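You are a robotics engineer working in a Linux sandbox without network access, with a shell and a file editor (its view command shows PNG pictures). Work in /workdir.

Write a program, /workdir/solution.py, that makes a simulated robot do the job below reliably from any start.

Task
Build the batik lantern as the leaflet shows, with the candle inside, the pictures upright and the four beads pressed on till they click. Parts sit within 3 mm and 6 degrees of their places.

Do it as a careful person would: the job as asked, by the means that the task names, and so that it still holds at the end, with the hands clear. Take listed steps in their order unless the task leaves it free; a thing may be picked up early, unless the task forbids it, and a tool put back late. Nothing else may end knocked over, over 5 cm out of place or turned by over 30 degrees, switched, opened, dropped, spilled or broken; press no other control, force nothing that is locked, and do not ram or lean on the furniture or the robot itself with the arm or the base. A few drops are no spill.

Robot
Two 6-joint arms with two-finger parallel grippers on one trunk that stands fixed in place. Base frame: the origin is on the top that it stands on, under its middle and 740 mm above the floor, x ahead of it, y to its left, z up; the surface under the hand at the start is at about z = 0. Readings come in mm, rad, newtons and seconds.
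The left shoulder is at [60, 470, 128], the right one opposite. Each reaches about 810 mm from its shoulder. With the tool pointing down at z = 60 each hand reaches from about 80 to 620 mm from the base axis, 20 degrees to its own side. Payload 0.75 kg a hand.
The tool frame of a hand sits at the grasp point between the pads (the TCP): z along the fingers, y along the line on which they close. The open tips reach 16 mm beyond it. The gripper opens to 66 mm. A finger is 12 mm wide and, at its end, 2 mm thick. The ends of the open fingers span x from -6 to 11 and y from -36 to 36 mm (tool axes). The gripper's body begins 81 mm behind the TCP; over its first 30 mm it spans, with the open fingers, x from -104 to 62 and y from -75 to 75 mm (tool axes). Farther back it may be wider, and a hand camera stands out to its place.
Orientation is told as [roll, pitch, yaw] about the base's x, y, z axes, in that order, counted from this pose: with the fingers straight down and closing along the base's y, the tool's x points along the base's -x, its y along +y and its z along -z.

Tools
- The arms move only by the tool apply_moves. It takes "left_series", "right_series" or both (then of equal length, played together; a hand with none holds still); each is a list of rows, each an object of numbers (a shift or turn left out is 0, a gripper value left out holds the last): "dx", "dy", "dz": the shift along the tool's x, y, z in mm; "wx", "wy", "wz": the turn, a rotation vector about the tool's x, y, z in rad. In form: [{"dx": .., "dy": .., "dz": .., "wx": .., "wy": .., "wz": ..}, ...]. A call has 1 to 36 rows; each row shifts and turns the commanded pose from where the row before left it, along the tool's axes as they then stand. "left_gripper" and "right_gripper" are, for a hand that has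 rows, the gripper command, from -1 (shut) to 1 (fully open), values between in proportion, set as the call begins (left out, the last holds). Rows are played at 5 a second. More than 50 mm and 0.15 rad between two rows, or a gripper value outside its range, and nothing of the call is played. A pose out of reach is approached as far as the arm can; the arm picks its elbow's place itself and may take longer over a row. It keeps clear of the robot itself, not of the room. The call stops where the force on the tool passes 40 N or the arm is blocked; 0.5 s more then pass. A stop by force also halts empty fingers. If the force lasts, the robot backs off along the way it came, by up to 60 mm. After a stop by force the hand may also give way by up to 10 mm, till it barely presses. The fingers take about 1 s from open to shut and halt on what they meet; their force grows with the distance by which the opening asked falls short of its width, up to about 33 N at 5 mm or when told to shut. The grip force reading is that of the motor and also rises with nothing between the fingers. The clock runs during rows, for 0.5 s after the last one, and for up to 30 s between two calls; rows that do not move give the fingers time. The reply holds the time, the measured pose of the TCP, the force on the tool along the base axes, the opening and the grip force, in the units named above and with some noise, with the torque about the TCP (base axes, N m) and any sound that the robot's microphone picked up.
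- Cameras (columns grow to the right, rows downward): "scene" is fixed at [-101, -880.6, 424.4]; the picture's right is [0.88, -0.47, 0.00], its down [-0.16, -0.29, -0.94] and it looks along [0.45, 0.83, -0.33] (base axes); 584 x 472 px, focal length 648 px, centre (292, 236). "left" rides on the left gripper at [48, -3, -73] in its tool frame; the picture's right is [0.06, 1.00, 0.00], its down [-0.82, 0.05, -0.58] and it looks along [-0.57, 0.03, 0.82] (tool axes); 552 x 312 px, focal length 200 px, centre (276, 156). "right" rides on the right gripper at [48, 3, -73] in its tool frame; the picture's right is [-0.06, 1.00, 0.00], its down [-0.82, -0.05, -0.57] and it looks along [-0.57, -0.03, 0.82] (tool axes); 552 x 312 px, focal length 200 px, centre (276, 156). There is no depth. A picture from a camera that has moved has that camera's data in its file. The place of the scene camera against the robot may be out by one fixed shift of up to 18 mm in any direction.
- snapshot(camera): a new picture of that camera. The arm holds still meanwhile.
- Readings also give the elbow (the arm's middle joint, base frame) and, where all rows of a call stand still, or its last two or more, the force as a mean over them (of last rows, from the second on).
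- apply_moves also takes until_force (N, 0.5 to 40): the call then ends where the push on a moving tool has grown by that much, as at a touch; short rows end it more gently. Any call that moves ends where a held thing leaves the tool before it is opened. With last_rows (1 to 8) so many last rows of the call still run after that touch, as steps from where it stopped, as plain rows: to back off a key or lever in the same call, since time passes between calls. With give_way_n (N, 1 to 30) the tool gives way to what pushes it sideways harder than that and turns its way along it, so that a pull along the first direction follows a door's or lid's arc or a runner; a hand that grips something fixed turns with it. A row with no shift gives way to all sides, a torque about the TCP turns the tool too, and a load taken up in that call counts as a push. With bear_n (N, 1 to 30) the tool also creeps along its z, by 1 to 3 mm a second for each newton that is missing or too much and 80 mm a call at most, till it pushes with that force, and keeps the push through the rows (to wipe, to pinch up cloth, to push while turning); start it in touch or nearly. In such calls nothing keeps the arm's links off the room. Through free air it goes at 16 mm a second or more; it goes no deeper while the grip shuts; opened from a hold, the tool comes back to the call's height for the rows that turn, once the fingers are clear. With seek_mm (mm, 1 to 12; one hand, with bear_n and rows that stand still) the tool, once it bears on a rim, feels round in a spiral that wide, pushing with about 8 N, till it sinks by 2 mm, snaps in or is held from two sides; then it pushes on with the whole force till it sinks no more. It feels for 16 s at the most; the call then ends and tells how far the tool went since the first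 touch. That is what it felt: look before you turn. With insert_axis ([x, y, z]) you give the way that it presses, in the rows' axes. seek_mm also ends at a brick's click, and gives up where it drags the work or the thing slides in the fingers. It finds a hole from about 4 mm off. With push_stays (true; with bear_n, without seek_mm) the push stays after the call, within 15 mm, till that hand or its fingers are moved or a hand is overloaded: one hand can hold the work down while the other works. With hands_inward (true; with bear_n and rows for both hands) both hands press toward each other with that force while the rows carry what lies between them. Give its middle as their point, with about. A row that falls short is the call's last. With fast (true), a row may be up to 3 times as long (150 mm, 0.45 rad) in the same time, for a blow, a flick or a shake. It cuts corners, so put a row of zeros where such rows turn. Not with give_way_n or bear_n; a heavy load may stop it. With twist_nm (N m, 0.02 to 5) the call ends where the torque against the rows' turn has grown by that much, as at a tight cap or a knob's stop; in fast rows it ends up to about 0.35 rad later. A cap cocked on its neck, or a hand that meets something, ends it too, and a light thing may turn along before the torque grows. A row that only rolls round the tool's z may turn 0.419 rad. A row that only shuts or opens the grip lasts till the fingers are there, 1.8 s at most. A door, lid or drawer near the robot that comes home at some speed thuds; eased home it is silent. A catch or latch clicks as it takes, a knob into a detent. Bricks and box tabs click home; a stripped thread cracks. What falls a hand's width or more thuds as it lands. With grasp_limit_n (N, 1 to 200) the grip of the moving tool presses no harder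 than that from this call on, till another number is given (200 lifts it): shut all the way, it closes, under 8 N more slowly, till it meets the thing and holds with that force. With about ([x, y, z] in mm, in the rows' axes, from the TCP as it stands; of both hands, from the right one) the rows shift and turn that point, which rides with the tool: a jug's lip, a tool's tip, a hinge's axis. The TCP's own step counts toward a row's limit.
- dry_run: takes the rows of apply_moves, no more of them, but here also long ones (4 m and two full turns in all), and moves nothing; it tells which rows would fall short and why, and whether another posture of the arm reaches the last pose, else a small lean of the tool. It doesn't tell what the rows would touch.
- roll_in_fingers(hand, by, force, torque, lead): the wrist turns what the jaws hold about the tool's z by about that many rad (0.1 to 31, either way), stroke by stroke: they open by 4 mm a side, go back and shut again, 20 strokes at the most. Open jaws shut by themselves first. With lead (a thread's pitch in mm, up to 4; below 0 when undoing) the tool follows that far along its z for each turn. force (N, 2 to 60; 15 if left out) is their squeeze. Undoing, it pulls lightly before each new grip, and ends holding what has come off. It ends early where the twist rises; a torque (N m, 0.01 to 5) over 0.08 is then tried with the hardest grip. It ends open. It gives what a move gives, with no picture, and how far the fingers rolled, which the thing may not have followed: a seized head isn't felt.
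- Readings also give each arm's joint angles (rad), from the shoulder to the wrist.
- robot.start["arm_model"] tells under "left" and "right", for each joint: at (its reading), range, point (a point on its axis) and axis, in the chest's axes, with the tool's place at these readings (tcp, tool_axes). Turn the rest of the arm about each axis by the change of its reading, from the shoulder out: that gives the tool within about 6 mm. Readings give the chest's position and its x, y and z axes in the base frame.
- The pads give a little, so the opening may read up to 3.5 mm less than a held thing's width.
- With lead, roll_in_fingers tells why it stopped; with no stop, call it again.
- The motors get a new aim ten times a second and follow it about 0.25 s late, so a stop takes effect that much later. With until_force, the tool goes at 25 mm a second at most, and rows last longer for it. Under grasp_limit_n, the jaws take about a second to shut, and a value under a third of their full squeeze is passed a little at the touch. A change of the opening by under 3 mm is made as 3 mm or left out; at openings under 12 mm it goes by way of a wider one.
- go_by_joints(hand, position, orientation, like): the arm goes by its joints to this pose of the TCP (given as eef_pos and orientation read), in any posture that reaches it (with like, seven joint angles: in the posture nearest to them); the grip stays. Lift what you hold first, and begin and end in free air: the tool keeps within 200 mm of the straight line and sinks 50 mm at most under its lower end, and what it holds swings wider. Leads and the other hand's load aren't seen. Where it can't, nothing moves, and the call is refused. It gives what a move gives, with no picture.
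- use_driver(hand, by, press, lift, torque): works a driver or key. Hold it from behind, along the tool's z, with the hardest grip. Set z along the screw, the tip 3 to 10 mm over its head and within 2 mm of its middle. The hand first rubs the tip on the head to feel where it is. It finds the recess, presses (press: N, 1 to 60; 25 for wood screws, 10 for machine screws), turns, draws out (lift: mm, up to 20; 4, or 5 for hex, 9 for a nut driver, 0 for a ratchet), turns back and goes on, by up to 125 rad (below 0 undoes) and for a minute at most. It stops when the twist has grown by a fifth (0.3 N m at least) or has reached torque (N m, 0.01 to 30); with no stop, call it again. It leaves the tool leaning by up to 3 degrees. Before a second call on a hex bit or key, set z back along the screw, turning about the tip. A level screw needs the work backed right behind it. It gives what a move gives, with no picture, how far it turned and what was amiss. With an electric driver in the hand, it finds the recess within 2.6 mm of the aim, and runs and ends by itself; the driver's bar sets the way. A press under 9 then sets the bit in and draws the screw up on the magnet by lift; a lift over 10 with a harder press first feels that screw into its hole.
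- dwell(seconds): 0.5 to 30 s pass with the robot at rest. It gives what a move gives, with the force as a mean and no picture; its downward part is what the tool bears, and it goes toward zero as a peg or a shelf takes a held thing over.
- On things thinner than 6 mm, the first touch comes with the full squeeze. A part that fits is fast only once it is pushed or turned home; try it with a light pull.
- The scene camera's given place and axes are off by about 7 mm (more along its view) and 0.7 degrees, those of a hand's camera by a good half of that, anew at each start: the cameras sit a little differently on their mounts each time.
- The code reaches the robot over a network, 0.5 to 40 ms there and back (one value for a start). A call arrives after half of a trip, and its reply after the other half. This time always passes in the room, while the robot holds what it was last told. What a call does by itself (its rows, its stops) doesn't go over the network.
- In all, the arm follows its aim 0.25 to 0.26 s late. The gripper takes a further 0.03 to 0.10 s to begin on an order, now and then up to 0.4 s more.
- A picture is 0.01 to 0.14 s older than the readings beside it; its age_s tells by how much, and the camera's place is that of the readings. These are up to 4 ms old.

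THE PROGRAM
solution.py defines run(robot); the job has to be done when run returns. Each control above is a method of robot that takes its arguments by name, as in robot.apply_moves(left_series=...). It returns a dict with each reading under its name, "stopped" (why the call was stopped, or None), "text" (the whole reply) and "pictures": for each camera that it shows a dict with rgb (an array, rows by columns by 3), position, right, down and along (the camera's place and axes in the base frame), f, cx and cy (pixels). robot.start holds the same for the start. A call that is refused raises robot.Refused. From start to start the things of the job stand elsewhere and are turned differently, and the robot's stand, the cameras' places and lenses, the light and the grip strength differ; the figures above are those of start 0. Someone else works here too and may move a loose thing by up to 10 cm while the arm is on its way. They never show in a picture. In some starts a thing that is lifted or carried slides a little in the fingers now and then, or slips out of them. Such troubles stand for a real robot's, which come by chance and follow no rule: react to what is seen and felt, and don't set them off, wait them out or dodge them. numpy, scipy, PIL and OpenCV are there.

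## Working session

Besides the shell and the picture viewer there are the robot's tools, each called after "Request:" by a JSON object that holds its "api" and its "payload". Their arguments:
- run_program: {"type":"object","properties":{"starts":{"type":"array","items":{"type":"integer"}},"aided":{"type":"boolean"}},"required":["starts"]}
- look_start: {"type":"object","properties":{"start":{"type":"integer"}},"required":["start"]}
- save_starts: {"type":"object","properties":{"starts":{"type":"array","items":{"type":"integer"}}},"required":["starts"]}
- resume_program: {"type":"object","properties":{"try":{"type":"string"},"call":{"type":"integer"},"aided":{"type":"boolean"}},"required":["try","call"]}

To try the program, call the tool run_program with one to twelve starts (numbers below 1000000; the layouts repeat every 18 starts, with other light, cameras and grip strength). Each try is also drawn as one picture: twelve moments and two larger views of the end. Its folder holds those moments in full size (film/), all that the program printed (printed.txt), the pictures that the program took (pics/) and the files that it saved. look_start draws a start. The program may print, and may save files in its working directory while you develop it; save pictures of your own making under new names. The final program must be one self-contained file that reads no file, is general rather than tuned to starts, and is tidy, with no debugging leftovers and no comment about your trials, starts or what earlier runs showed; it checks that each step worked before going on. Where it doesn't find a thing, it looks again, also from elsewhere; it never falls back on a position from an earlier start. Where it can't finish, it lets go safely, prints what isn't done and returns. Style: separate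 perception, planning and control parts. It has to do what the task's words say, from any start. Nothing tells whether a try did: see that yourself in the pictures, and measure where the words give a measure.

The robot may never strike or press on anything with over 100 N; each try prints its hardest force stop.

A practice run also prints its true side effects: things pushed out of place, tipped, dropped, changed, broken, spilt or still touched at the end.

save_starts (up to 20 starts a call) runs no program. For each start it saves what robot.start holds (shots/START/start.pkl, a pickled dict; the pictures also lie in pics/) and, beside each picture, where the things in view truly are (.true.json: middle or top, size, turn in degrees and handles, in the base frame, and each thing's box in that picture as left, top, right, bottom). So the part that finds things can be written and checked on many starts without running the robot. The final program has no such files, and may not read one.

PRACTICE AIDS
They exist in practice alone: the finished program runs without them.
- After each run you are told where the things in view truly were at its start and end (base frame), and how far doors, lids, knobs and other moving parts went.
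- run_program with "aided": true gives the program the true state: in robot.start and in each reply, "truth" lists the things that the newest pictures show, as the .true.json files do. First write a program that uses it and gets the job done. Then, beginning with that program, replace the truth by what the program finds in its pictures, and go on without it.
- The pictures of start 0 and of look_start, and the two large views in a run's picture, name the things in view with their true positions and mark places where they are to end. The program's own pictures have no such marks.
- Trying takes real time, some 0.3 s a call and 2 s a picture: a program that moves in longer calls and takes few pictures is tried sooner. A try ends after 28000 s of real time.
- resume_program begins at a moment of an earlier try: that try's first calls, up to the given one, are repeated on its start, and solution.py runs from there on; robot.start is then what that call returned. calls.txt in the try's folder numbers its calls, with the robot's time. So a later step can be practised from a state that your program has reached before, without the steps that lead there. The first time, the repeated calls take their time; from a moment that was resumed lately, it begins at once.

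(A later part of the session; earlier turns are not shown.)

```bash
cd /workdir && cat src/a_geometry.py src/b_shapes.py src/c_parts.py
```

```text
import functools
import itertools

import cv2
import numpy as np
from scipy.optimize import least_squares
from scipy.spatial import ConvexHull
from scipy.spatial.transform import Rotation


class Trouble(Exception):
    """A step did not work."""


# ======================================================================================
# Geometry: poses are 4 x 4 matrices, lengths are in mm and angles in rad.
# ======================================================================================

DEG = np.pi / 180
UP = np.array([0.0, 0.0, 1.0])
TOOL_DOWN = np.diag([-1.0, 1.0, -1.0, 1.0])


def shift(x=0.0, y=0.0, z=0.0):
    pose = np.eye(4)
    pose[:3, 3] = x, y, z
    return pose


def turn(x=0.0, y=0.0, z=0.0):
    """The pose that turns by the rotation vector (x, y, z)."""
    pose = np.eye(4)
    pose[:3, :3] = cv2.Rodrigues(np.array([x, y, z], float))[0]
    return pose


def from_vector(v):
    return shift(*v[:3]) @ turn(*v[3:])


def to_vector(pose):
    return np.r_[pose[:3, 3], Rotation.from_matrix(pose[:3, :3]).as_rotvec()]


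def inverse(pose):
    result = np.eye(4)
    result[:3, :3] = pose[:3, :3].T
    result[:3, 3] = -pose[:3, :3].T @ pose[:3, 3]
    return result


def apply(pose, points):
    return np.asarray(points, float) @ pose[:3, :3].T + pose[:3, 3]


def from_axes(axes, origin):
    pose = shift(*origin)
    pose[:3, :3] = Rotation.from_matrix(np.array(axes, float).T).as_matrix()
    return pose


def flat(x, y, yaw=0.0, z=0.0):
    return shift(x, y, z) @ turn(z=yaw)


def yaw_of(pose):
    return np.arctan2(pose[1, 0] - pose[0, 1], pose[0, 0] + pose[1, 1])


def tilt_of(pose):
    return np.arccos(np.clip(pose[2, 2], -1, 1))


def wrap(angle, period=2 * np.pi):
    return (angle + period / 2) % period - period / 2


def unit(v):
    v = np.asarray(v, float)
    return v / np.maximum(np.linalg.norm(v, axis=-1, keepdims=True), 1e-12)


def heading(angle):
    return np.array([np.cos(angle), np.sin(angle), 0.0])


def gap(a, b):
    """Distance and angle between two poses."""
    v = to_vector(inverse(a) @ b)
    return np.linalg.norm(v[:3]), np.linalg.norm(v[3:])


def blend(a, b, share):
    return a @ from_vector(share * to_vector(inverse(a) @ b))

# ======================================================================================
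# Perception, part 1: what the parts look like
# ======================================================================================

ANY, TABLE, ORANGE, BURNT, WOOD, END_GRAIN, PLY, RED, YELLOW, CREAM, PINK, BLUE, BLACK, PAPER = range(14)


def rectangle(length, width, radius=0.0, centre=(0.0, 0.0)):
    """Counter-clockwise outline, its corners rounded by radius."""
    points = []
    for k, (i, j) in enumerate([(1, 1), (-1, 1), (-1, -1), (1, -1)]):
        for angle in (k + np.linspace(0, 1, 5 if radius else 1)) * np.pi / 2:
            points.append([i * (length / 2 - radius) + radius * np.cos(angle),
                           j * (width / 2 - radius) + radius * np.sin(angle)])
    return np.array(points) + centre


def circle(radius, centre=(0.0, 0.0), count=24):
    angles = np.arange(count) * 2 * np.pi / count
    return radius * np.c_[np.cos(angles), np.sin(angles)] + centre


def ring(outline, z):
    return np.c_[outline, np.full(len(outline), float(z))]


class Shape:
    """Edges with the face to their left and right, and convex blocks that hide things."""

    def __init__(self):
        self.rows = []
        self.blocks = []
        self.boxes = np.zeros((0, 2, 3))

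    def edge(self, a, b, left, right, left_stuff, right_stuff):
        sharp = left @ right < np.cos(40 * DEG) or left_stuff != right_stuff
        self.rows.append(np.r_[a, b, left, right, left_stuff, right_stuff, sharp])

    def loft(self, rings, side, top=None, bottom=None):
        """Walls through rings that rise; a cap given as None leaves out that rim."""
        rings = np.array(rings)
        after = np.roll(rings, -1, axis=1)
        normals = unit(np.cross(after[1:] - rings[:-1], rings[1:] - after[:-1]))
        sides = np.broadcast_to(side, rings.shape[1])
        for k, stuff in enumerate(sides):
            for i, band in enumerate(normals):
                if np.cross(band[k - 1], band[k]) @ (rings[i + 1, k] - rings[i, k]) > 0:
                    self.edge(rings[i, k], rings[i + 1, k], band[k - 1], band[k], sides[k - 1], stuff)
                if i:
                    self.edge(rings[i, k], after[i, k], band[k], normals[i - 1, k], stuff, stuff)
            if top is not None:
                self.edge(rings[-1, k], after[-1, k], UP, normals[-1, k], top, stuff)
            if bottom is not None:
                self.edge(rings[0, k], after[0, k], normals[0, k], -UP, stuff, bottom)

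    def hole(self, outline, z, top):
        points = ring(outline[::-1], z)
        for a, b in zip(points, np.roll(points, -1, axis=0)):
            self.edge(a, b, UP, unit(np.cross(b - a, UP)), top, ANY)

    def block(self, *rings):
        points = np.vstack(rings)
        self.blocks.append(np.unique(ConvexHull(points).equations.round(5), axis=0))
        self.boxes = np.concatenate([self.boxes, [[points.min(0), points.max(0)]]])

    def slab(self, outline, height, side, top):
        rings = ring(outline, 0), ring(outline, height)
        self.loft(rings, side, top, BURNT)
        self.block(*rings)

    def lathe(self, profile, side, top=None, bottom=None, count=20):
        rings = [ring(circle(radius, count=count), z) for radius, z in profile]
        self.loft(rings, side, top, bottom)
        self.block(*rings)

    def edges(self):
        return np.array(self.rows).reshape(-1, 15)


# Each part's origin is the middle of its underside.
CORNERS = 42.0 * np.array([(-1, -1), (1, -1), (1, 1), (-1, 1)])
BASE_TOP = 18.0
FLOOR = 6.0
POST_SHOULDER = 116.5
POST_LENGTH = 132.5
PANE_WIDTH = 73.0
PANE_HEIGHT = 104.0
ROOF_PLATE = 6.0
POST_PLACES = [flat(x, 0, z=FLOOR) for x in (-82.5, -27.5, 27.5, 82.5)]
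PANE_PLACES = [flat(x, y, z=FLOOR) for x in (-50, 50) for y in (-27, 27)]
PAD = np.array([3.8, 0.0, 12.0])


def base_shape():
    shape = Shape()
    shape.slab(rectangle(124, 124, 8), BASE_TOP, BURNT, ORANGE)
    for outline in [circle(19.5, count=32)] + [rectangle(20.5, 20.5, centre=c) for c in CORNERS]:
        shape.hole(outline, BASE_TOP, ORANGE)
    return shape


def roof_shape():
    shape = Shape()
    shape.slab(rectangle(120, 120, 8), ROOF_PLATE, BURNT, ORANGE)
    for corner in CORNERS:
        shape.hole(circle(4.6, corner, 12), ROOF_PLATE, ORANGE)
    eaves = ring(rectangle(56, 56), 8)
    for a, b in zip(eaves, np.roll(eaves, -1, axis=0)):
        outward = unit(np.cross(b - a, UP))
        shape.edge(a, b, unit(outward + 1.3 * UP), outward, RED, ANY)
    shape.block(eaves, ring(rectangle(16, 16), 24))
    shape.lathe([(8.5, 24), (9.9, 29), (10.1, 38.7), (7, 44)], ANY, YELLOW)
    return shape


def post_shape():
    """A post's grooves open toward its x and its y."""
    shape = Shape()
    half, slit, root = 10, 2.35, 5.1
    outline = np.array([(half, -half), (half, -slit), (root, -slit), (root, slit), (half, slit), (half, half),
                        (slit, half), (slit, root), (-slit, root), (-slit, half), (-half, half), (-half, -half)])
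    sides = [WOOD, ANY, ANY, ANY, WOOD, WOOD, ANY, ANY, ANY, WOOD, WOOD, WOOD]
    shape.loft([ring(outline, 12), ring(outline, POST_SHOULDER)], sides, END_GRAIN)
    shape.loft([ring(rectangle(20, 20), 0), ring(rectangle(20, 20), 12)], WOOD, bottom=WOOD)
    shape.block(ring(outline, 0), ring(outline, POST_SHOULDER))
    shape.lathe([(4, POST_SHOULDER), (4, POST_LENGTH - 2.5), (2.5, POST_LENGTH)], ANY, END_GRAIN, count=12)
    return shape


def pane_shape(cloth):
    shape = Shape()
    outline = rectangle(PANE_WIDTH, 4)
    rings = ring(outline, 0), ring(outline, PANE_HEIGHT)
    shape.loft(rings, [WOOD, ANY, WOOD, ANY], ANY, ANY)
    shape.block(*rings)
    for side in (1, -1):
        window = np.array([(-side * x, 2 * side, z + PANE_HEIGHT / 2) for x, z in rectangle(55, 86)])
        facing = np.array([0.0, side, 0.0])
        for a, b in zip(window, np.roll(window, -1, axis=0)):
            shape.edge(a, b, facing, facing, cloth, WOOD)
    return shape


def rack_shape(length, width, height):
    shape = Shape()
    shape.slab(rectangle(length, width, 6), height, BURNT, PLY)
    return shape


def candle_shape():
    shape = Shape()
    shape.lathe([(19, 0), (19, 30)], ANY, CREAM, ANY, 32)
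    shape.block(ring(circle(4.5, count=8), 30), ring(circle(4.5, count=8), 40), [(0, 0, 49)])
    return shape


def bead_shape():
    shape = Shape()
    shape.lathe([(8.3, 0), (9.8, 4), (10.05, 11), (8.8, 15), (4.8, 18)], RED, bottom=RED, count=16)
    return shape


def finger_shape(side):
    """The finger on one side of the shut gripper, in the tool's axes."""
    shape = Shape()
    mirror = np.array([1, side, 1])
    lines = [((16.6, 19.7, -24), (8.8, 1.7, 16)), ((8.8, -0.1, 16), (-1.2, -0.1, 16)),
             ((-1.2, -0.1, 16), (-23, 5.9, -44))]
    for line in lines:
        a, b = (mirror * line)[::side]
        facing = unit((48, 0, -73) - a)
        shape.edge(a, b, facing, -facing, BLACK, ANY)
    tip = [(x, y, 16) for x in (-1.2, 8.8) for y in (-0.1, 1.7)]
    root = [(x, y, -50) for x in (-25.2, 21.8) for y in (6.5, 31.5)]
    knuckle = [(x, y, z) for x, z in circle(14.5, (17, -55), 12) for y in (6, 33)]
    carriage = [(x, y, -81) for x in (-27, 26) for y in (10, 33)]
    shape.block(mirror * tip, mirror * root)
    shape.block(mirror * knuckle, mirror * carriage)
    return shape


def box_shape(low, high):
    shape = Shape()
    shape.block(list(itertools.product(*zip(low, high))))
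    return shape


SHAPES = {
    "base": base_shape(),
    "roof": roof_shape(),
    "post": post_shape(),
    "flower pane": pane_shape(PINK),
    "fish pane": pane_shape(BLUE),
    "post rack": rack_shape(210, 52, 16),
    "pane rack": rack_shape(200, 90, 24),
    "candle": candle_shape(),
    "bead": bead_shape(),
}
FINGERS = {side: finger_shape(side) for side in (1, -1)}
```

```bash
cd /workdir && cat src/d_fit.py src/e_search.py
```

```text
# ======================================================================================
# Perception, part 2: pictures, and the fit of shapes to them
# ======================================================================================

# Mean and spread of log(R/G), log(B/G) and log(G), each taken against the green of the table.
COLOURS = {
    TABLE: ((0.0, 0.0, -0.1), (0.04, 0.04, 0.35)),
    ORANGE: ((0.58, -0.15, -0.45), (0.07, 0.14, 0.3)),
    BURNT: ((0.36, -0.04, -1.4), (0.12, 0.14, 0.45)),
    WOOD: ((0.27, -0.12, -0.5), (0.055, 0.09, 0.35)),
    END_GRAIN: ((0.26, 0.02, -0.05), (0.045, 0.07, 0.28)),
    PLY: ((0.24, 0.08, 0.0), (0.045, 0.06, 0.3)),
    RED: ((1.15, 0.26, -1.1), (0.2, 0.09, 0.5)),
    YELLOW: ((0.38, -0.85, -0.2), (0.08, 0.25, 0.5)),
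    CREAM: ((0.17, 0.08, 0.0), (0.045, 0.08, 0.45)),
    PINK: ((1.05, 0.62, -1.2), (0.15, 0.12, 0.4)),
    BLUE: ((-0.33, 0.82, -1.0), (0.15, 0.15, 0.4)),
    BLACK: ((0.1, 0.1, -1.7), (0.11, 0.16, 0.45)),
    PAPER: ((0.14, 0.22, -0.05), (0.04, 0.05, 0.3)),
}
COLOUR_MEAN = np.array([(0, 0, 0)] + [COLOURS[k][0] for k in sorted(COLOURS)], np.float32)
COLOUR_SPREAD = np.array([(1e3, 1e3, 1e3)] + [COLOURS[k][1] for k in sorted(COLOURS)], np.float32)
TABLE_GREEN = (143.0, 160.0, 121.0)
SAMPLE_STEP = 2.5
EDGE_NOISE = 0.5
CAMERA_GAMMA = 2.2
EDGE_BLUR = 1.2


class Body:
    """A rigid thing; its pose is local to the parent that carries it, if it has one."""

    def __init__(self, name, shape=None, local=None, parent=None):
        self.name, self.shape, self.parent = name, shape, parent
        self.local = np.eye(4) if local is None else local

    @property
    def pose(self):
        return self.local if self.parent is None else self.parent.pose @ self.local

    @pose.setter
    def pose(self, pose):
        self.local = pose if self.parent is None else inverse(self.parent.pose) @ pose

    @property
    def place(self):
        return self.pose[:3, 3]

    def attach(self, parent):
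        pose = self.pose
        self.parent = parent
        self.pose = pose

    def chain(self):
        return [self] + (self.parent.chain() if self.parent else [])


def table_colour(rgb):
    """The colour of the table, as the commonest greenish one, or None if none shows."""
    pixels = rgb[::2, ::2].reshape(-1, 3) + 2.0
    red, blue = np.log(pixels[:, 0] / pixels[:, 1]), np.log(pixels[:, 2] / pixels[:, 1])
    green = (red < -0.02) & (red > -0.3) & (blue < -0.15) & (blue > -0.45) & (pixels[:, 1] > 70)
    return np.median(pixels[green], axis=0) if green.sum() > 300 else None


class View:
    """One picture, with the body that stands for its camera."""

    def __init__(self, picture, camera, fingers=()):
        self.camera, self.fingers = camera, fingers
        self.focal = picture["f"]
        self.centre = np.array([picture["cx"], picture["cy"]]) - 0.5
        self.size = np.array(picture["rgb"].shape[1::-1])
        green = table_colour(picture["rgb"])
        green = TABLE_GREEN if green is None else green
        self.image = ((picture["rgb"] + 2.0) / green).astype(np.float32)
        self.colour = self.features(cv2.GaussianBlur(self.image, (0, 0), 0.6))
        self.likenesses = {}

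    @staticmethod
    def features(image):
        log = np.log(np.maximum(image, 0.01))
        return np.stack([log[..., 0] - log[..., 1], log[..., 2] - log[..., 1], log[..., 1]], axis=-1)

    def likeness(self, stuff):
        """For each pixel, from 0 to 1, how well it matches a material."""
        if stuff not in self.likenesses:
            distance = (((self.colour - COLOUR_MEAN[stuff]) / COLOUR_SPREAD[stuff]) ** 2).sum(-1)
            self.likenesses[stuff] = 1 / (1 + (distance / 8) ** 3)
        return self.likenesses[stuff]

    def clear(self):
        """For each pixel, 1 where neither the fingers nor another black part of the robot is in the way."""
        columns, rows = np.meshgrid(*[np.arange(0, size, 4) + 1.5 for size in self.size])
        rays = np.c_[(np.c_[columns.ravel(), rows.ravel()] - self.centre) / self.focal, np.ones(rows.size)]
        covered = hidden(apply(self.camera.pose, 300 * rays), self.camera.place, self.fingers, margin=0.02)
        clear = cv2.resize(1 - covered.reshape(rows.shape).astype(np.float32), tuple(self.size.tolist()))
        return clear * (1 - self.likeness(BLACK) * (self.colour[..., 2] < -0.9))

    def pixels(self, in_camera):
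        return self.focal * in_camera[..., :2] / np.maximum(in_camera[..., 2:], 1.0) + self.centre

    def project(self, points):
        return self.pixels(apply(inverse(self.camera.pose), points))

    def inside(self, pixels, margin=0.0):
        return np.all((pixels >= margin) & (pixels <= self.size - 1 - margin), axis=-1)

    def on_level(self, pixels, height):
        """Where the rays through pixels meet a level plane."""
        pixels = np.asarray(pixels, float)
        rays = np.concatenate([(pixels - self.centre) / self.focal, np.ones(pixels.shape[:-1] + (1,))], -1)
        rays = rays @ self.camera.pose[:3, :3].T
        eye = self.camera.place
        return eye + rays * (height - eye[2]) / np.minimum(rays[..., 2:], -1e-3)


def hidden(points, eye, bodies, owner=None, margin=0.008):
    """Which points have a block between them and the eye; others' blocks grow by an angle."""
    result = np.zeros(len(points), bool)
    for body in bodies:
        to_body = inverse(body.pose)
        start = apply(to_body, eye)
        rays = apply(to_body, points) - start
        ways = unit(rays)
        for planes, (low, high) in zip(body.shape.blocks, body.shape.boxes):
            middle = (low + high) / 2 - start
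            radius = np.linalg.norm(high - low) / 2 + 5
            near = np.flatnonzero(~result & (middle @ middle - (ways @ middle) ** 2 < radius ** 2))
            if not len(near):
                continue
            grow = -0.3 if body is owner else margin * np.linalg.norm(middle)
            height = planes[:, :3] @ start + planes[:, 3] - grow
            slope = rays[near] @ planes[:, :3].T
            crossing = -height / np.where(np.abs(slope) < 1e-9, 1e-9, slope)
            enter = np.where(slope < 0, crossing, 0).max(1)
            leave = np.where(slope >= 0, crossing, 1).min(1)
            result[near] = enter < np.minimum(leave, 1)
    return result


def edge_samples(view, body, obstacles):
    """Visible points on a body's edges: local place, pixel, normal, and material on each side."""
    edges = body.shape.edges
    to_camera = inverse(view.camera.pose) @ body.pose
    eye = inverse(to_camera)[:3, 3]
    sight = unit(eye - (edges[:, 0:3] + edges[:, 3:6]) / 2)
    facing = np.c_[(sight * edges[:, 6:9]).sum(1), (sight * edges[:, 9:12]).sum(1)]
    front = facing > 0
    shown = np.where(edges[:, 14] > 0, front.any(1), front[:, 0] != front[:, 1])
    a, b = apply(to_camera, edges[:, 0:3]), apply(to_camera, edges[:, 3:6])
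    shown &= (a[:, 2] > 10) & (b[:, 2] > 10)
    edges, a, b = edges[shown], a[shown], b[shown]
    stuff = np.where(facing[shown] > 0.06, edges[:, 12:14], ANY).astype(int)
    line = view.pixels(b) - view.pixels(a)
    length = np.minimum(np.linalg.norm(line, axis=1), 800)
    counts = np.diff(np.round(np.cumsum(np.r_[0, length]) / SAMPLE_STEP)).astype(int)
    index = np.repeat(np.arange(len(edges)), counts)
    share = (np.arange(len(index)) - np.repeat(np.cumsum(counts) - counts, counts) + 0.5) / counts[index]
    share = share * a[index, 2] / (share * a[index, 2] + (1 - share) * b[index, 2])
    points = edges[index, 0:3] + share[:, None] * (edges[index, 3:6] - edges[index, 0:3])
    pixels = view.pixels(apply(to_camera, points))
    keep = view.inside(pixels, 3)
    keep[keep] = ~hidden(apply(body.pose, points[keep]), view.camera.place, obstacles, body)
    normals = unit(line[index][:, ::-1] * (-1, 1))
    return points[keep], pixels[keep], normals[keep], stuff[index][keep]


def find_edges(view, pixels, normals, stuff, reach):
    """Offset along each normal to the step in colour that fits best, and trust in it."""
    side = 4
    steps = np.arange(-int(2 * reach) - side, int(2 * reach) + side + 1) / 2
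    along = normals[:, ::-1] * (1, -1)
    grid = (pixels[:, None] + steps[:, None] * normals[:, None]).astype(np.float32)
    profile = sum(cv2.remap(view.image, grid + np.float32(k * along[:, None]), None, cv2.INTER_CUBIC,
                            borderMode=cv2.BORDER_REPLICATE) for k in (-1.0, 0.0, 1.0)) / 3
    colour = view.features(profile)
    change = profile[:, 2:] - profile[:, :-2]
    change = (change[:, 2:] + 2 * change[:, 1:-1] + change[:, :-2]) / 4
    grey = change.mean(-1)
    strength = np.sqrt(grey ** 2 + 3 * ((change - grey[..., None]) ** 2).sum(-1))
    before, middle, after = strength[:, 1:-3], strength[:, 2:-2], strength[:, 3:-1]
    misfit = 0
    for k, beside in enumerate((colour[:, :-2 * side], colour[:, 2 * side:])):
        mean, spread = COLOUR_MEAN[stuff[:, k], None], COLOUR_SPREAD[stuff[:, k], None]
        misfit = misfit + (((beside - mean) / spread) ** 2).sum(-1)
    trust = (middle >= before) * (middle > after) * np.clip(middle / 0.05 - 0.4, 0, 1) / (1 + (misfit / 14) ** 3)
    offsets = steps[side:-side]
    best = np.argmax(trust * np.sqrt(np.minimum(middle, 0.25)) * np.exp(-(offsets / reach) ** 2), axis=1)
    rows = np.arange(len(best))
    light = np.maximum(profile, 0) ** CAMERA_GAMMA
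    window = light[rows[:, None], best[:, None] + np.arange(2 * side + 1)]
    step = window[:, -2:].mean(1) - window[:, :2].mean(1)
    step = step.mean(-1, keepdims=True) + 3 * (step - step.mean(-1, keepdims=True))
    slope = np.maximum((np.diff(window, axis=1) * step[:, None]).sum(-1), 0) + 1e-9
    places = np.arange(2 * side) / 2 - (side - 0.5) / 2
    middle = np.zeros(len(best))
    for _ in range(4):
        weights = slope * np.exp(-0.5 * ((places - middle[:, None]) / EDGE_BLUR) ** 2)
        middle = (weights * places).sum(1) / weights.sum(1)
    return offsets[best] + middle, trust[rows, best]


class Match:
    """Points on a body's edges and the lines in one view on which they were found."""

    def __init__(self, view, body, obstacles, reach):
        self.view, self.body = view, body
        self.points, pixels, self.normals, stuff = edge_samples(view, body, obstacles)
        offsets, self.trust = np.zeros((2, 0))
        if len(pixels):
            offsets, self.trust = find_edges(view, pixels, self.normals, stuff, reach)
        self.found = (pixels * self.normals).sum(1) + offsets

    def errors(self):
        return self.found - (self.view.project(apply(self.body.pose, self.points)) * self.normals).sum(1)

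    def slopes(self, moving):
        """How the projected points shift along their normals as each moving body shifts and turns."""
        world = apply(self.body.pose, self.points)
        camera = self.view.camera.pose
        seen = apply(inverse(camera), world)
        pull = np.c_[self.normals, -(self.normals * seen[:, :2]).sum(1) / seen[:, 2]]
        pull = pull * self.view.focal / seen[:, 2:] @ camera[:3, :3].T
        result = np.zeros((len(world), 6 * len(moving)))
        for k, body in enumerate(moving):
            sign = (body in self.body.chain()) - (body in self.view.camera.chain())
            if sign:
                local = pull @ body.pose[:3, :3]
                result[:, 6 * k:6 * k + 6] = sign * np.c_[local, np.cross(apply(inverse(body.pose), world), local)]
        return result

    def equations(self, moving, width):
        """Information and pull of this match, with points far beyond width counting little."""
        errors, slopes = self.errors(), self.slopes(moving)
        weighted = slopes.T * self.trust / (1 + (errors / width) ** 2) / width ** 2
        return weighted @ slopes, weighted @ errors

    def support(self):
        return float((self.trust * (np.abs(self.errors()) < 0.9)).sum())


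def spread(side, height=None, tilt=0.0, yaw=0.0):
    """How far a pose may be off, in mm and degrees, along its own axes."""
    return np.array([side, side, side if height is None else height, tilt * DEG, tilt * DEG, yaw * DEG])


class Fit:
    """Moves the free bodies, each within its spread, till the bodies' edges lie on those in the views."""

    def __init__(self, views, bodies, free, obstacles, reaches=(6, 4, 2.5, 2), priors=None):
        self.moving = list(free)
        self.priors = [(priors or {}).get(body, body.local) for body in self.moving]
        self.stiffness = np.concatenate([np.maximum(free[b], 1e-6) for b in self.moving]) ** -2.0
        for reach in reaches:
            self.matches = [Match(view, body, [*obstacles, *view.fingers], reach) for view in views for body in bodies]
            for width in (reach / 2, reach / 3, reach / 4):
                self.step(max(width, EDGE_NOISE))

    def step(self, width):
        drift = np.concatenate([to_vector(inverse(p) @ b.local) for p, b in zip(self.priors, self.moving)])
        self.information = np.diag(self.stiffness)
        pull = -self.stiffness * drift
        for match in self.matches:
            information, more = match.equations(self.moving, width)
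            self.information, pull = self.information + information, pull + more
        for body, change in zip(self.moving, np.linalg.solve(self.information, pull).reshape(-1, 6)):
            body.local = body.local @ from_vector(change)

    def of(self, body, view=None):
        """The matches of a body and of what it carries."""
        return [m for m in self.matches if body in m.body.chain() and view in (None, m.view)]

    def evidence(self, body, view=None):
        parts = [match.equations([body], EDGE_NOISE) for match in self.of(body, view)]
        return sum(part[0] for part in parts), sum(part[1] for part in parts)

    def count(self, body, view=None):
        return sum(len(match.points) for match in self.of(body, view))

    def support(self, body, view=None):
        return sum(match.support() for match in self.of(body, view))

    def quality(self, body, view=None):
        """The share of a body's visible edges that was found where it should be."""
        return self.support(body, view) / (self.count(body, view) + 5)


class HandView(View):
    """A picture from a hand's camera, with the hand and its fingers as they then stood."""

    def __init__(self, picture, linkage, joints, hand, mount, opening):
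        self.linkage, self.joints, self.hand = linkage, joints, hand
        fingers = [Body("finger", shape, shift(y=side * opening / 2), self.hand) for side, shape in FINGERS.items()]
        super().__init__(picture, Body("camera", local=mount, parent=self.hand), fingers)

    def reckon(self):
        self.hand.local = self.linkage.true_pose(self.joints)

# ======================================================================================
# Perception, part 3: the search for things on the table, by their colours seen from above
# ======================================================================================

CELL = 3.0
MAP_X, MAP_Y = np.arange(-75, 720, CELL), np.arange(-660, 660, CELL)
WOODEN = (PLY, WOOD, END_GRAIN)


def square_frame(length, width, band):
    return [rectangle(length + 2 * band, width + 2 * band), rectangle(length + 8, width + 8)]


# Per kind: the range of turns to try, and layers. A layer gives materials, a height,
# and outlines between which these materials do and do not show.
TEMPLATES = {
    "base": (90, [((ORANGE,), BASE_TOP, [rectangle(116, 116), circle(22)], square_frame(124, 124, 20)),
                  ((ORANGE,), BASE_TOP, [circle(36), circle(22)], [circle(14)])]),
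    "roof": (90, [((ORANGE,), ROOF_PLATE, [rectangle(112, 112), rectangle(60, 60)], square_frame(120, 120, 20)),
                  ((RED, YELLOW), 14, [rectangle(40, 40)], square_frame(60, 60, 24))]),
    "post rack": (180, [(WOODEN, 16, [rectangle(204, 46)], square_frame(210, 52, 20)),
                        ((WOOD,), 75, [rectangle(14, 14, centre=p[:2, 3]) for p in POST_PLACES],
                         [rectangle(240, 90), rectangle(200, 40)])]),
    "pane rack": (180, [(WOODEN + (PINK, BLUE), 24, [rectangle(194, 84)], square_frame(200, 90, 20)),
                        ((PINK, BLUE, YELLOW), 65, [rectangle(52, 9, centre=p[:2, 3]) for p in PANE_PLACES],
                         square_frame(190, 110, 20))]),
    "candle": (0, [((CREAM, YELLOW, ORANGE), 30, [circle(16)], [circle(40), circle(26)])]),
    "bead": (0, [((RED,), 11, [circle(7.5)], [circle(26), circle(17)])]),
    "leaflet": (70, [((PAPER,), 0, [rectangle(30, 400, centre=(18, 0))], [rectangle(30, 400, centre=(-18, 0))]),
                     ((TABLE,), 0, [rectangle(20, 30, centre=(15, y)) for y in (-232, 232)],
                      [rectangle(20, 30, centre=(15, y)) for y in (-190, 190)])]),
}


class Plan:
    """Maps of the table, put together from views."""

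    def __init__(self, views):
        self.views, self.maps = views, {}

    def map(self, stuffs, height):
        """For each cell, how much it looks like these materials at that height, and how well it was seen."""
        if (stuffs, height) not in self.maps:
            points = np.stack(np.broadcast_arrays(MAP_X[None], MAP_Y[:, None], height), -1)
            total, weight = 0.0, 0.0
            for view in self.views:
                seen = apply(inverse(view.camera.pose), points)
                likeness = np.max([view.likeness(stuff) for stuff in stuffs], axis=0)
                layers = cv2.remap(np.dstack([likeness * view.clear, view.clear]),
                                   view.pixels(seen).astype(np.float32), None, cv2.INTER_LINEAR)
                closeness = (seen[..., 2] > 30) * (350 / np.linalg.norm(seen, axis=-1)) ** 3
                total, weight = total + closeness * layers[..., 0], weight + closeness * layers[..., 1]
            self.maps[stuffs, height] = ((total - 0.4 * weight) / (weight + 0.02)).astype(np.float32)
        return self.maps[stuffs, height]

    @staticmethod
    def stencil(outlines, yaw, half):
        image = np.zeros((2 * half + 1,) * 2, np.uint8)
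        corners = [apply(turn(z=yaw), ring(outline, 0))[:, :2] / CELL + half for outline in outlines]
        cv2.fillPoly(image, [np.round(16 * c).astype(np.int32) for c in corners], 1, shift=4)
        return image.astype(np.float32) / image.sum()

    def find(self, kind, count=1, least=0.3):
        """The likeliest poses of a kind of thing, the best first."""
        span, layers = TEMPLATES[kind]
        yaws = np.arange(-span / 2, span / 2 + 1, 5) * DEG
        half = int(max(np.linalg.norm(o, axis=1).max() for layer in layers for o in layer[3]) / CELL) + 1
        best, best_yaw = np.full((2, len(MAP_Y), len(MAP_X)), -1.0)
        for yaw in yaws:
            score = sum(cv2.filter2D(self.map(stuffs, height), -1,
                                     self.stencil(shows, yaw, half) - self.stencil(lacks, yaw, half),
                                     borderType=cv2.BORDER_CONSTANT)
                        for stuffs, height, shows, lacks in layers) / len(layers)
            best_yaw[score > best] = yaw
            best = np.maximum(best, score)
        found = []
        while len(found) < count and best.max() > least:
            row, column = np.unravel_index(best.argmax(), best.shape)
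            found.append(flat(MAP_X[column], MAP_Y[row], best_yaw[row, column]))
            cv2.circle(best, (int(column), int(row)), int(0.7 * half), -1, -1)
        return found
```

```bash
cd /workdir && cat src/f_linkage.py src/g_bench.py
```

```text
# ======================================================================================
# Perception, part 4: where the hands truly are
# ======================================================================================

JOINT_AXES = np.eye(3)[[2, 1, 1, 2, 1, 2]]
JOINT_LOW = np.array([-3.0, -1.55, 0.16, -2.95, 0.2, -2.95])
JOINT_HIGH = np.array([3.0, 1.38, 2.8, 2.95, 2.12, 2.95])
ERROR_SPREAD = np.r_[np.full(6, 3 * DEG), np.full(6, 1 * DEG), spread(0.8, tilt=0.4, yaw=0.4)]
READING_SPREAD = spread(0.5, tilt=0.15, yaw=0.15)


def adjoint(pose):
    """Carries a small shift and turn from the axes of a pose to those of its parent."""
    result = np.zeros((6, 6))
    result[:3, :3] = result[3:, 3:] = pose[:3, :3]
    result[:3, 3:] = np.cross(pose[:3, 3], pose[:3, :3].T).T
    return result


class Linkage:
    """One arm's joints: waist, upper arm from the vertical, elbow bend, roll, pitch and spin.

    Its errors are the joints' offsets, their sag under the hand's weight, and the hand's seat.
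    """

    def __init__(self, start, side):
        model = start["arm_model"][side]
        points = apply(from_axes(start["chest axes"], start["chest position"]), [*model["point"], model["tcp"]])
        upper, fore, hand = np.linalg.norm(points[[3, 5, 7]] - points[[1, 3, 5]], axis=1)
        self.shoulder = points[1]
        self.lengths = np.array([0, upper, fore, 0, 0, hand])
        self.errors = np.zeros(len(ERROR_SPREAD))

    def frames(self, joints):
        """The pose at each joint, and the tool's."""
        poses = [shift(*self.shoulder)]
        for axis, angle, length in zip(JOINT_AXES, joints, self.lengths):
            poses.append(poses[-1] @ turn(*axis * angle) @ shift(z=length))
        return poses

    def pose(self, joints):
        return self.frames(joints)[-1]

    def joints(self, pose):
        """The joint angles with the elbow up; out of reach, the bend comes out below zero."""
        upper, fore, hand = self.lengths[[1, 2, 5]]
        wrist = pose[:3, 3] - hand * pose[:3, 2] - self.shoulder
        cosine = (wrist @ wrist - upper ** 2 - fore ** 2) / (2 * upper * fore)
        bend = np.arccos(np.clip(cosine, -1, 1))
        waist = np.arctan2(wrist[1], wrist[0])
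        lean = np.arctan2(np.hypot(*wrist[:2]), wrist[2]) - np.arctan2(fore * np.sin(bend), upper + fore * cosine)
        rest = (turn(z=waist) @ turn(y=lean + bend)).T[:3, :3] @ pose[:3, :3]
        return np.array([waist, lean, bend - max(cosine - 1, 0), np.arctan2(rest[1, 2], rest[0, 2]),
                         np.arccos(np.clip(rest[2, 2], -1, 1)), np.arctan2(rest[2, 1], -rest[2, 0])])

    def twists(self, joints):
        """How each joint shifts and turns the world's origin, and the hand's weight's lever on it."""
        frames = self.frames(joints)
        axes = np.array([frame[:3, :3] @ axis for frame, axis in zip(frames, JOINT_AXES)])
        shifts = np.cross([frame[:3, 3] for frame in frames[:6]], axes)
        levers = (shifts + np.cross(axes, apply(frames[-1], (0, 0, -110))))[:, 2] / 500
        return np.c_[shifts, axes].T, levers

    def offsets(self, joints):
        return self.errors[:6] + self.errors[6:12] * self.twists(joints)[1]

    def true_pose(self, joints):
        return self.pose(joints + self.offsets(joints)) @ from_vector(self.errors[12:])

    def readings_for(self, pose):
        """The joint readings at which the hand truly has a pose."""
        joints = self.joints(pose @ inverse(from_vector(self.errors[12:])))
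        return joints - self.offsets(joints)

    def slopes(self, joints):
        """How the hand shifts and turns, in its own axes, with each of the errors."""
        twists, levers = self.twists(joints + self.offsets(joints))
        twists = adjoint(inverse(self.true_pose(joints))) @ twists
        return np.c_[twists, twists * levers, np.eye(6)]


class Sighting:
    """A thing that stands on the table, as one picture shows it from the hand."""

    def __init__(self, view, body, fit):
        self.linkage, self.joints, self.body = view.linkage, view.joints, body
        self.view, self.quality = id(view), fit.quality(body, view)
        information, pull = fit.evidence(body, view)
        self.seen = inverse(view.hand.pose) @ body.pose
        self.offset = np.linalg.solve(information + np.diag(spread(30, tilt=10, yaw=10) ** -2.0), pull)
        carry = adjoint(inverse(self.seen)) * READING_SPREAD
        self.information = np.linalg.solve(3 * np.eye(6) + information @ carry @ carry.T, information)

    def error(self):
        now = inverse(self.linkage.true_pose(self.joints)) @ self.body.pose
        return self.offset - to_vector(inverse(self.seen) @ now)

    def misfit(self):
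        error = self.error()
        return float(np.sqrt(max(error @ self.information @ error, 0)))


class Calibration:
    """Finds both arms' errors, and the places of standing things, from many sightings."""

    def __init__(self, linkages):
        self.linkages, self.sightings = linkages, []

    def release(self, body):
        """The body moves on; what was seen of it still tells about the arms."""
        former = Body(body.name, local=body.pose)
        for sighting in self.sightings:
            if sighting.body is body:
                sighting.body = former

    def solve(self, widths=(4,)):
        size = len(ERROR_SPREAD)
        bodies = list(dict.fromkeys(sighting.body for sighting in self.sightings))
        stiffness = np.r_[np.tile(ERROR_SPREAD, 2), np.tile([30, 30, 0.2], len(bodies))] ** -2.0
        for width in widths:
            information = np.diag(stiffness)
            pull = -stiffness * np.r_[np.concatenate([k.errors for k in self.linkages]), np.zeros(3 * len(bodies))]
            for sighting in self.sightings:
                index = np.r_[size * self.linkages.index(sighting.linkage) + np.arange(size),
                              2 * size + 3 * bodies.index(sighting.body) + np.arange(3)]
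                slopes = np.c_[-adjoint(inverse(sighting.seen)) @ sighting.linkage.slopes(sighting.joints),
                               np.eye(6)[:, [0, 1, 5]]]
                error = sighting.error()
                weighted = slopes.T @ sighting.information / (1 + error @ sighting.information @ error / width ** 2)
                information[np.ix_(index, index)] += weighted @ slopes
                pull[index] += weighted @ error
            change = np.linalg.solve(information, pull)
            for k, linkage in enumerate(self.linkages):
                linkage.errors = linkage.errors + change[size * k:size * (k + 1)]
            for body, step in zip(bodies, change[2 * size:].reshape(-1, 3)):
                body.local = body.local @ flat(*step)

# ======================================================================================
# Perception, part 5: the things on the bench
# ======================================================================================

WIDE = (10, 8, 6, 4, 2.5, 2)
NEAR = (5, 3.5, 2.5, 2)
GOOD_FIT = 0.62
LEAFLET_LEAN = 20 * DEG
ARM_FOOT = ((102, 20), (62, 175))


def quarter_turns(pose, count=4):
    return [pose @ turn(z=2 * np.pi * k / count) for k in range(count)]


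def distance_to(body, points):
    """How far points are from the boxes round a body's blocks; below zero inside them."""
    local = apply(inverse(body.pose), points)[..., None, :]
    beyond = np.maximum(body.shape.boxes[:, 0] - local, local - body.shape.boxes[:, 1])
    return (np.linalg.norm(np.maximum(beyond, 0), axis=-1) + np.minimum(beyond.max(-1), 0)).min(-1)


class Bench:
    """Knows where everything is."""

    def __init__(self, linkages):
        self.calibration = Calibration(linkages)
        self.things = []
        self.fixtures = [Body("pole", box_shape((-90, -42, 0), (42, 42, 900)))]
        for linkage, yaw, (radius, height) in itertools.product(linkages, np.arange(4) * np.pi / 4, ARM_FOOT):
            self.fixtures.append(Body("arm foot", box_shape((-radius, -0.4 * radius, 0), (radius, 0.4 * radius, height)),
                                      flat(*linkage.shoulder[:2], yaw)))

    def add(self, kind, local, parent=None):
        self.things.append(Body(kind, SHAPES[kind], local, parent))
        return self.things[-1]

    def all(self, *kinds):
        return [thing for thing in self.things if thing.name in kinds]

    def one(self, kind):
        if not self.all(kind):
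            raise Trouble(f"the {kind} was not found")
        return self.all(kind)[0]

    def family(self, body):
        return [thing for thing in self.things if body in thing.chain()]

    def sight(self, view, body, leeway, reaches=NEAR):
        """The sighting of a standing thing in one view, or None if it does not show well there."""
        seen = apply(inverse(view.camera.pose), body.place)
        if seen[2] < 30 or not view.inside(view.pixels(seen), -60):
            return None
        before = body.local
        fit = Fit([view], self.family(body), {body: leeway}, self.things, reaches)
        least = 8 if body.name in ("bead", "candle") else 60
        sighting = Sighting(view, body, fit) if fit.quality(body) > GOOD_FIT and fit.support(body) > least else None
        body.local = before
        return sighting

    def calibrate(self, views, widths=(30, 10, 5, 4)):
        self.calibration.solve(widths)
        for view in views:
            view.reckon()

    def sight_all(self, views, bodies, leeway, reaches=NEAR):
        sightings = [s for s in self.calibration.sightings if s.body not in bodies or s.view not in map(id, views)]
        sightings += filter(None, [self.sight(view, body, leeway, reaches) for view in views for body in bodies])
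        self.calibration.sightings = sightings
        self.calibrate(views)

    def find_plates(self, views):
        """Finds the base and the roof in single views, as the arms' errors are still unknown."""
        for view in views:
            plan = Plan([view])
            for kind in ("base", "roof"):
                for pose in plan.find(kind, least=0.45):
                    known = self.all(kind)
                    body = known[0] if known else self.add(kind, pose)
                    before = body.local
                    body.local = min(quarter_turns(pose), key=lambda p: gap(p, before)[1])
                    sighting = self.sight(view, body, spread(25, 25, 5, 10), WIDE)
                    body.local = before
                    if sighting and sighting.quality > 0.68:
                        self.calibration.sightings.append(sighting)
                    elif not known:
                        self.things.remove(body)
        self.calibrate(views, (100, 30, 10, 5, 4))

    def find_racks(self, views):
        plan = Plan(views)
        for pose in [] if self.all("post rack") else plan.find("post rack"):
            rack = self.add("post rack", pose)
            for place in POST_PLACES:
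                self.add("post", place, rack)
        for pose in [] if self.all("pane rack") else plan.find("pane rack"):
            rack = self.add("pane rack", pose)
            for place in PANE_PLACES:
                self.add("flower pane", place, rack)
            self.tell_panes(views)

    def tell_panes(self, views):
        """The two panes that show most pink and least blue are those with flowers."""
        panes = self.all("flower pane", "fish pane")
        window = np.array([(x, 0, z) for x in np.linspace(-22, 22, 5) for z in np.linspace(30, 85, 5)])
        pinkness = np.zeros(len(panes))
        for view in views:
            contrast = view.likeness(PINK) - view.likeness(BLUE)
            for k, pane in enumerate(panes):
                points = apply(pane.pose, window)
                pixels = view.project(points)
                others = [thing for thing in self.things if thing is not pane] + view.fingers
                shown = view.inside(pixels) & ~hidden(points, view.camera.place, others)
                pinkness[k] += contrast[tuple(pixels[shown].round().astype(int).T[::-1])].sum()
        for rank, k in enumerate(np.argsort(pinkness)):
            panes[k].name = "fish pane" if rank < 2 else "flower pane"
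            panes[k].shape = SHAPES[panes[k].name]

    def tell_grooves(self, views, post):
        """Turns a post's model to where its grooves show; gives by how much that way wins."""
        scores, poses = [], quarter_turns(post.local)
        for post.local in poses:
            score = 0.0
            for view in views:
                before = post.local
                fit = Fit([view], [post], {post: spread(1.5, 1, 0.5, 1)}, self.things, (3, 2))
                score += fit.support(post) - 0.6 * fit.count(post)
                post.local = before
            scores.append(score)
        post.local = poses[int(np.argmax(scores))]
        return np.diff(np.sort(scores))[-1]

    def find_leaflet(self, views):
        for pose in Plan(views).find("leaflet"):
            self.fixtures.append(Body("leaflet", box_shape((0, -215, 0), (100, 215, 285)), pose @ turn(y=LEAFLET_LEAN)))

    def find_small(self, views, kind, wanted):
        """Adds things of a small kind till there are as many as wanted."""
        for pose in Plan(views).find(kind, 12, 0.2):
            others = self.things + self.fixtures
            if len(self.all(kind)) < wanted and min(distance_to(other, pose[:3, 3] + 5 * UP) for other in others) > 6:
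                body = self.add(kind, pose)
                sightings = list(filter(None, [self.sight(view, body, spread(4, 1)) for view in views]))
                if len(sightings) >= min(2, len(views)):
                    self.calibration.sightings += sightings
                else:
                    self.things.remove(body)
        self.calibrate(views, (10, 4))

    def survey(self, views):
        """Finds what is still missing in views that cover the table."""
        self.find_plates(views)
        self.find_racks(views)
        marks = self.all("base", "roof", "post rack", "pane rack")
        self.sight_all(views, marks, spread(10, 5, 2, 3), WIDE)
        for post in self.all("post"):
            self.tell_grooves(sorted(views, key=lambda v: np.linalg.norm(v.camera.place - post.place))[:6], post)
        self.sight_all(views, marks, spread(3, 2, 1, 1))
        self.find_leaflet(views)
        self.find_small(views, "candle", 1)
        self.find_small(views, "bead", 4)
```

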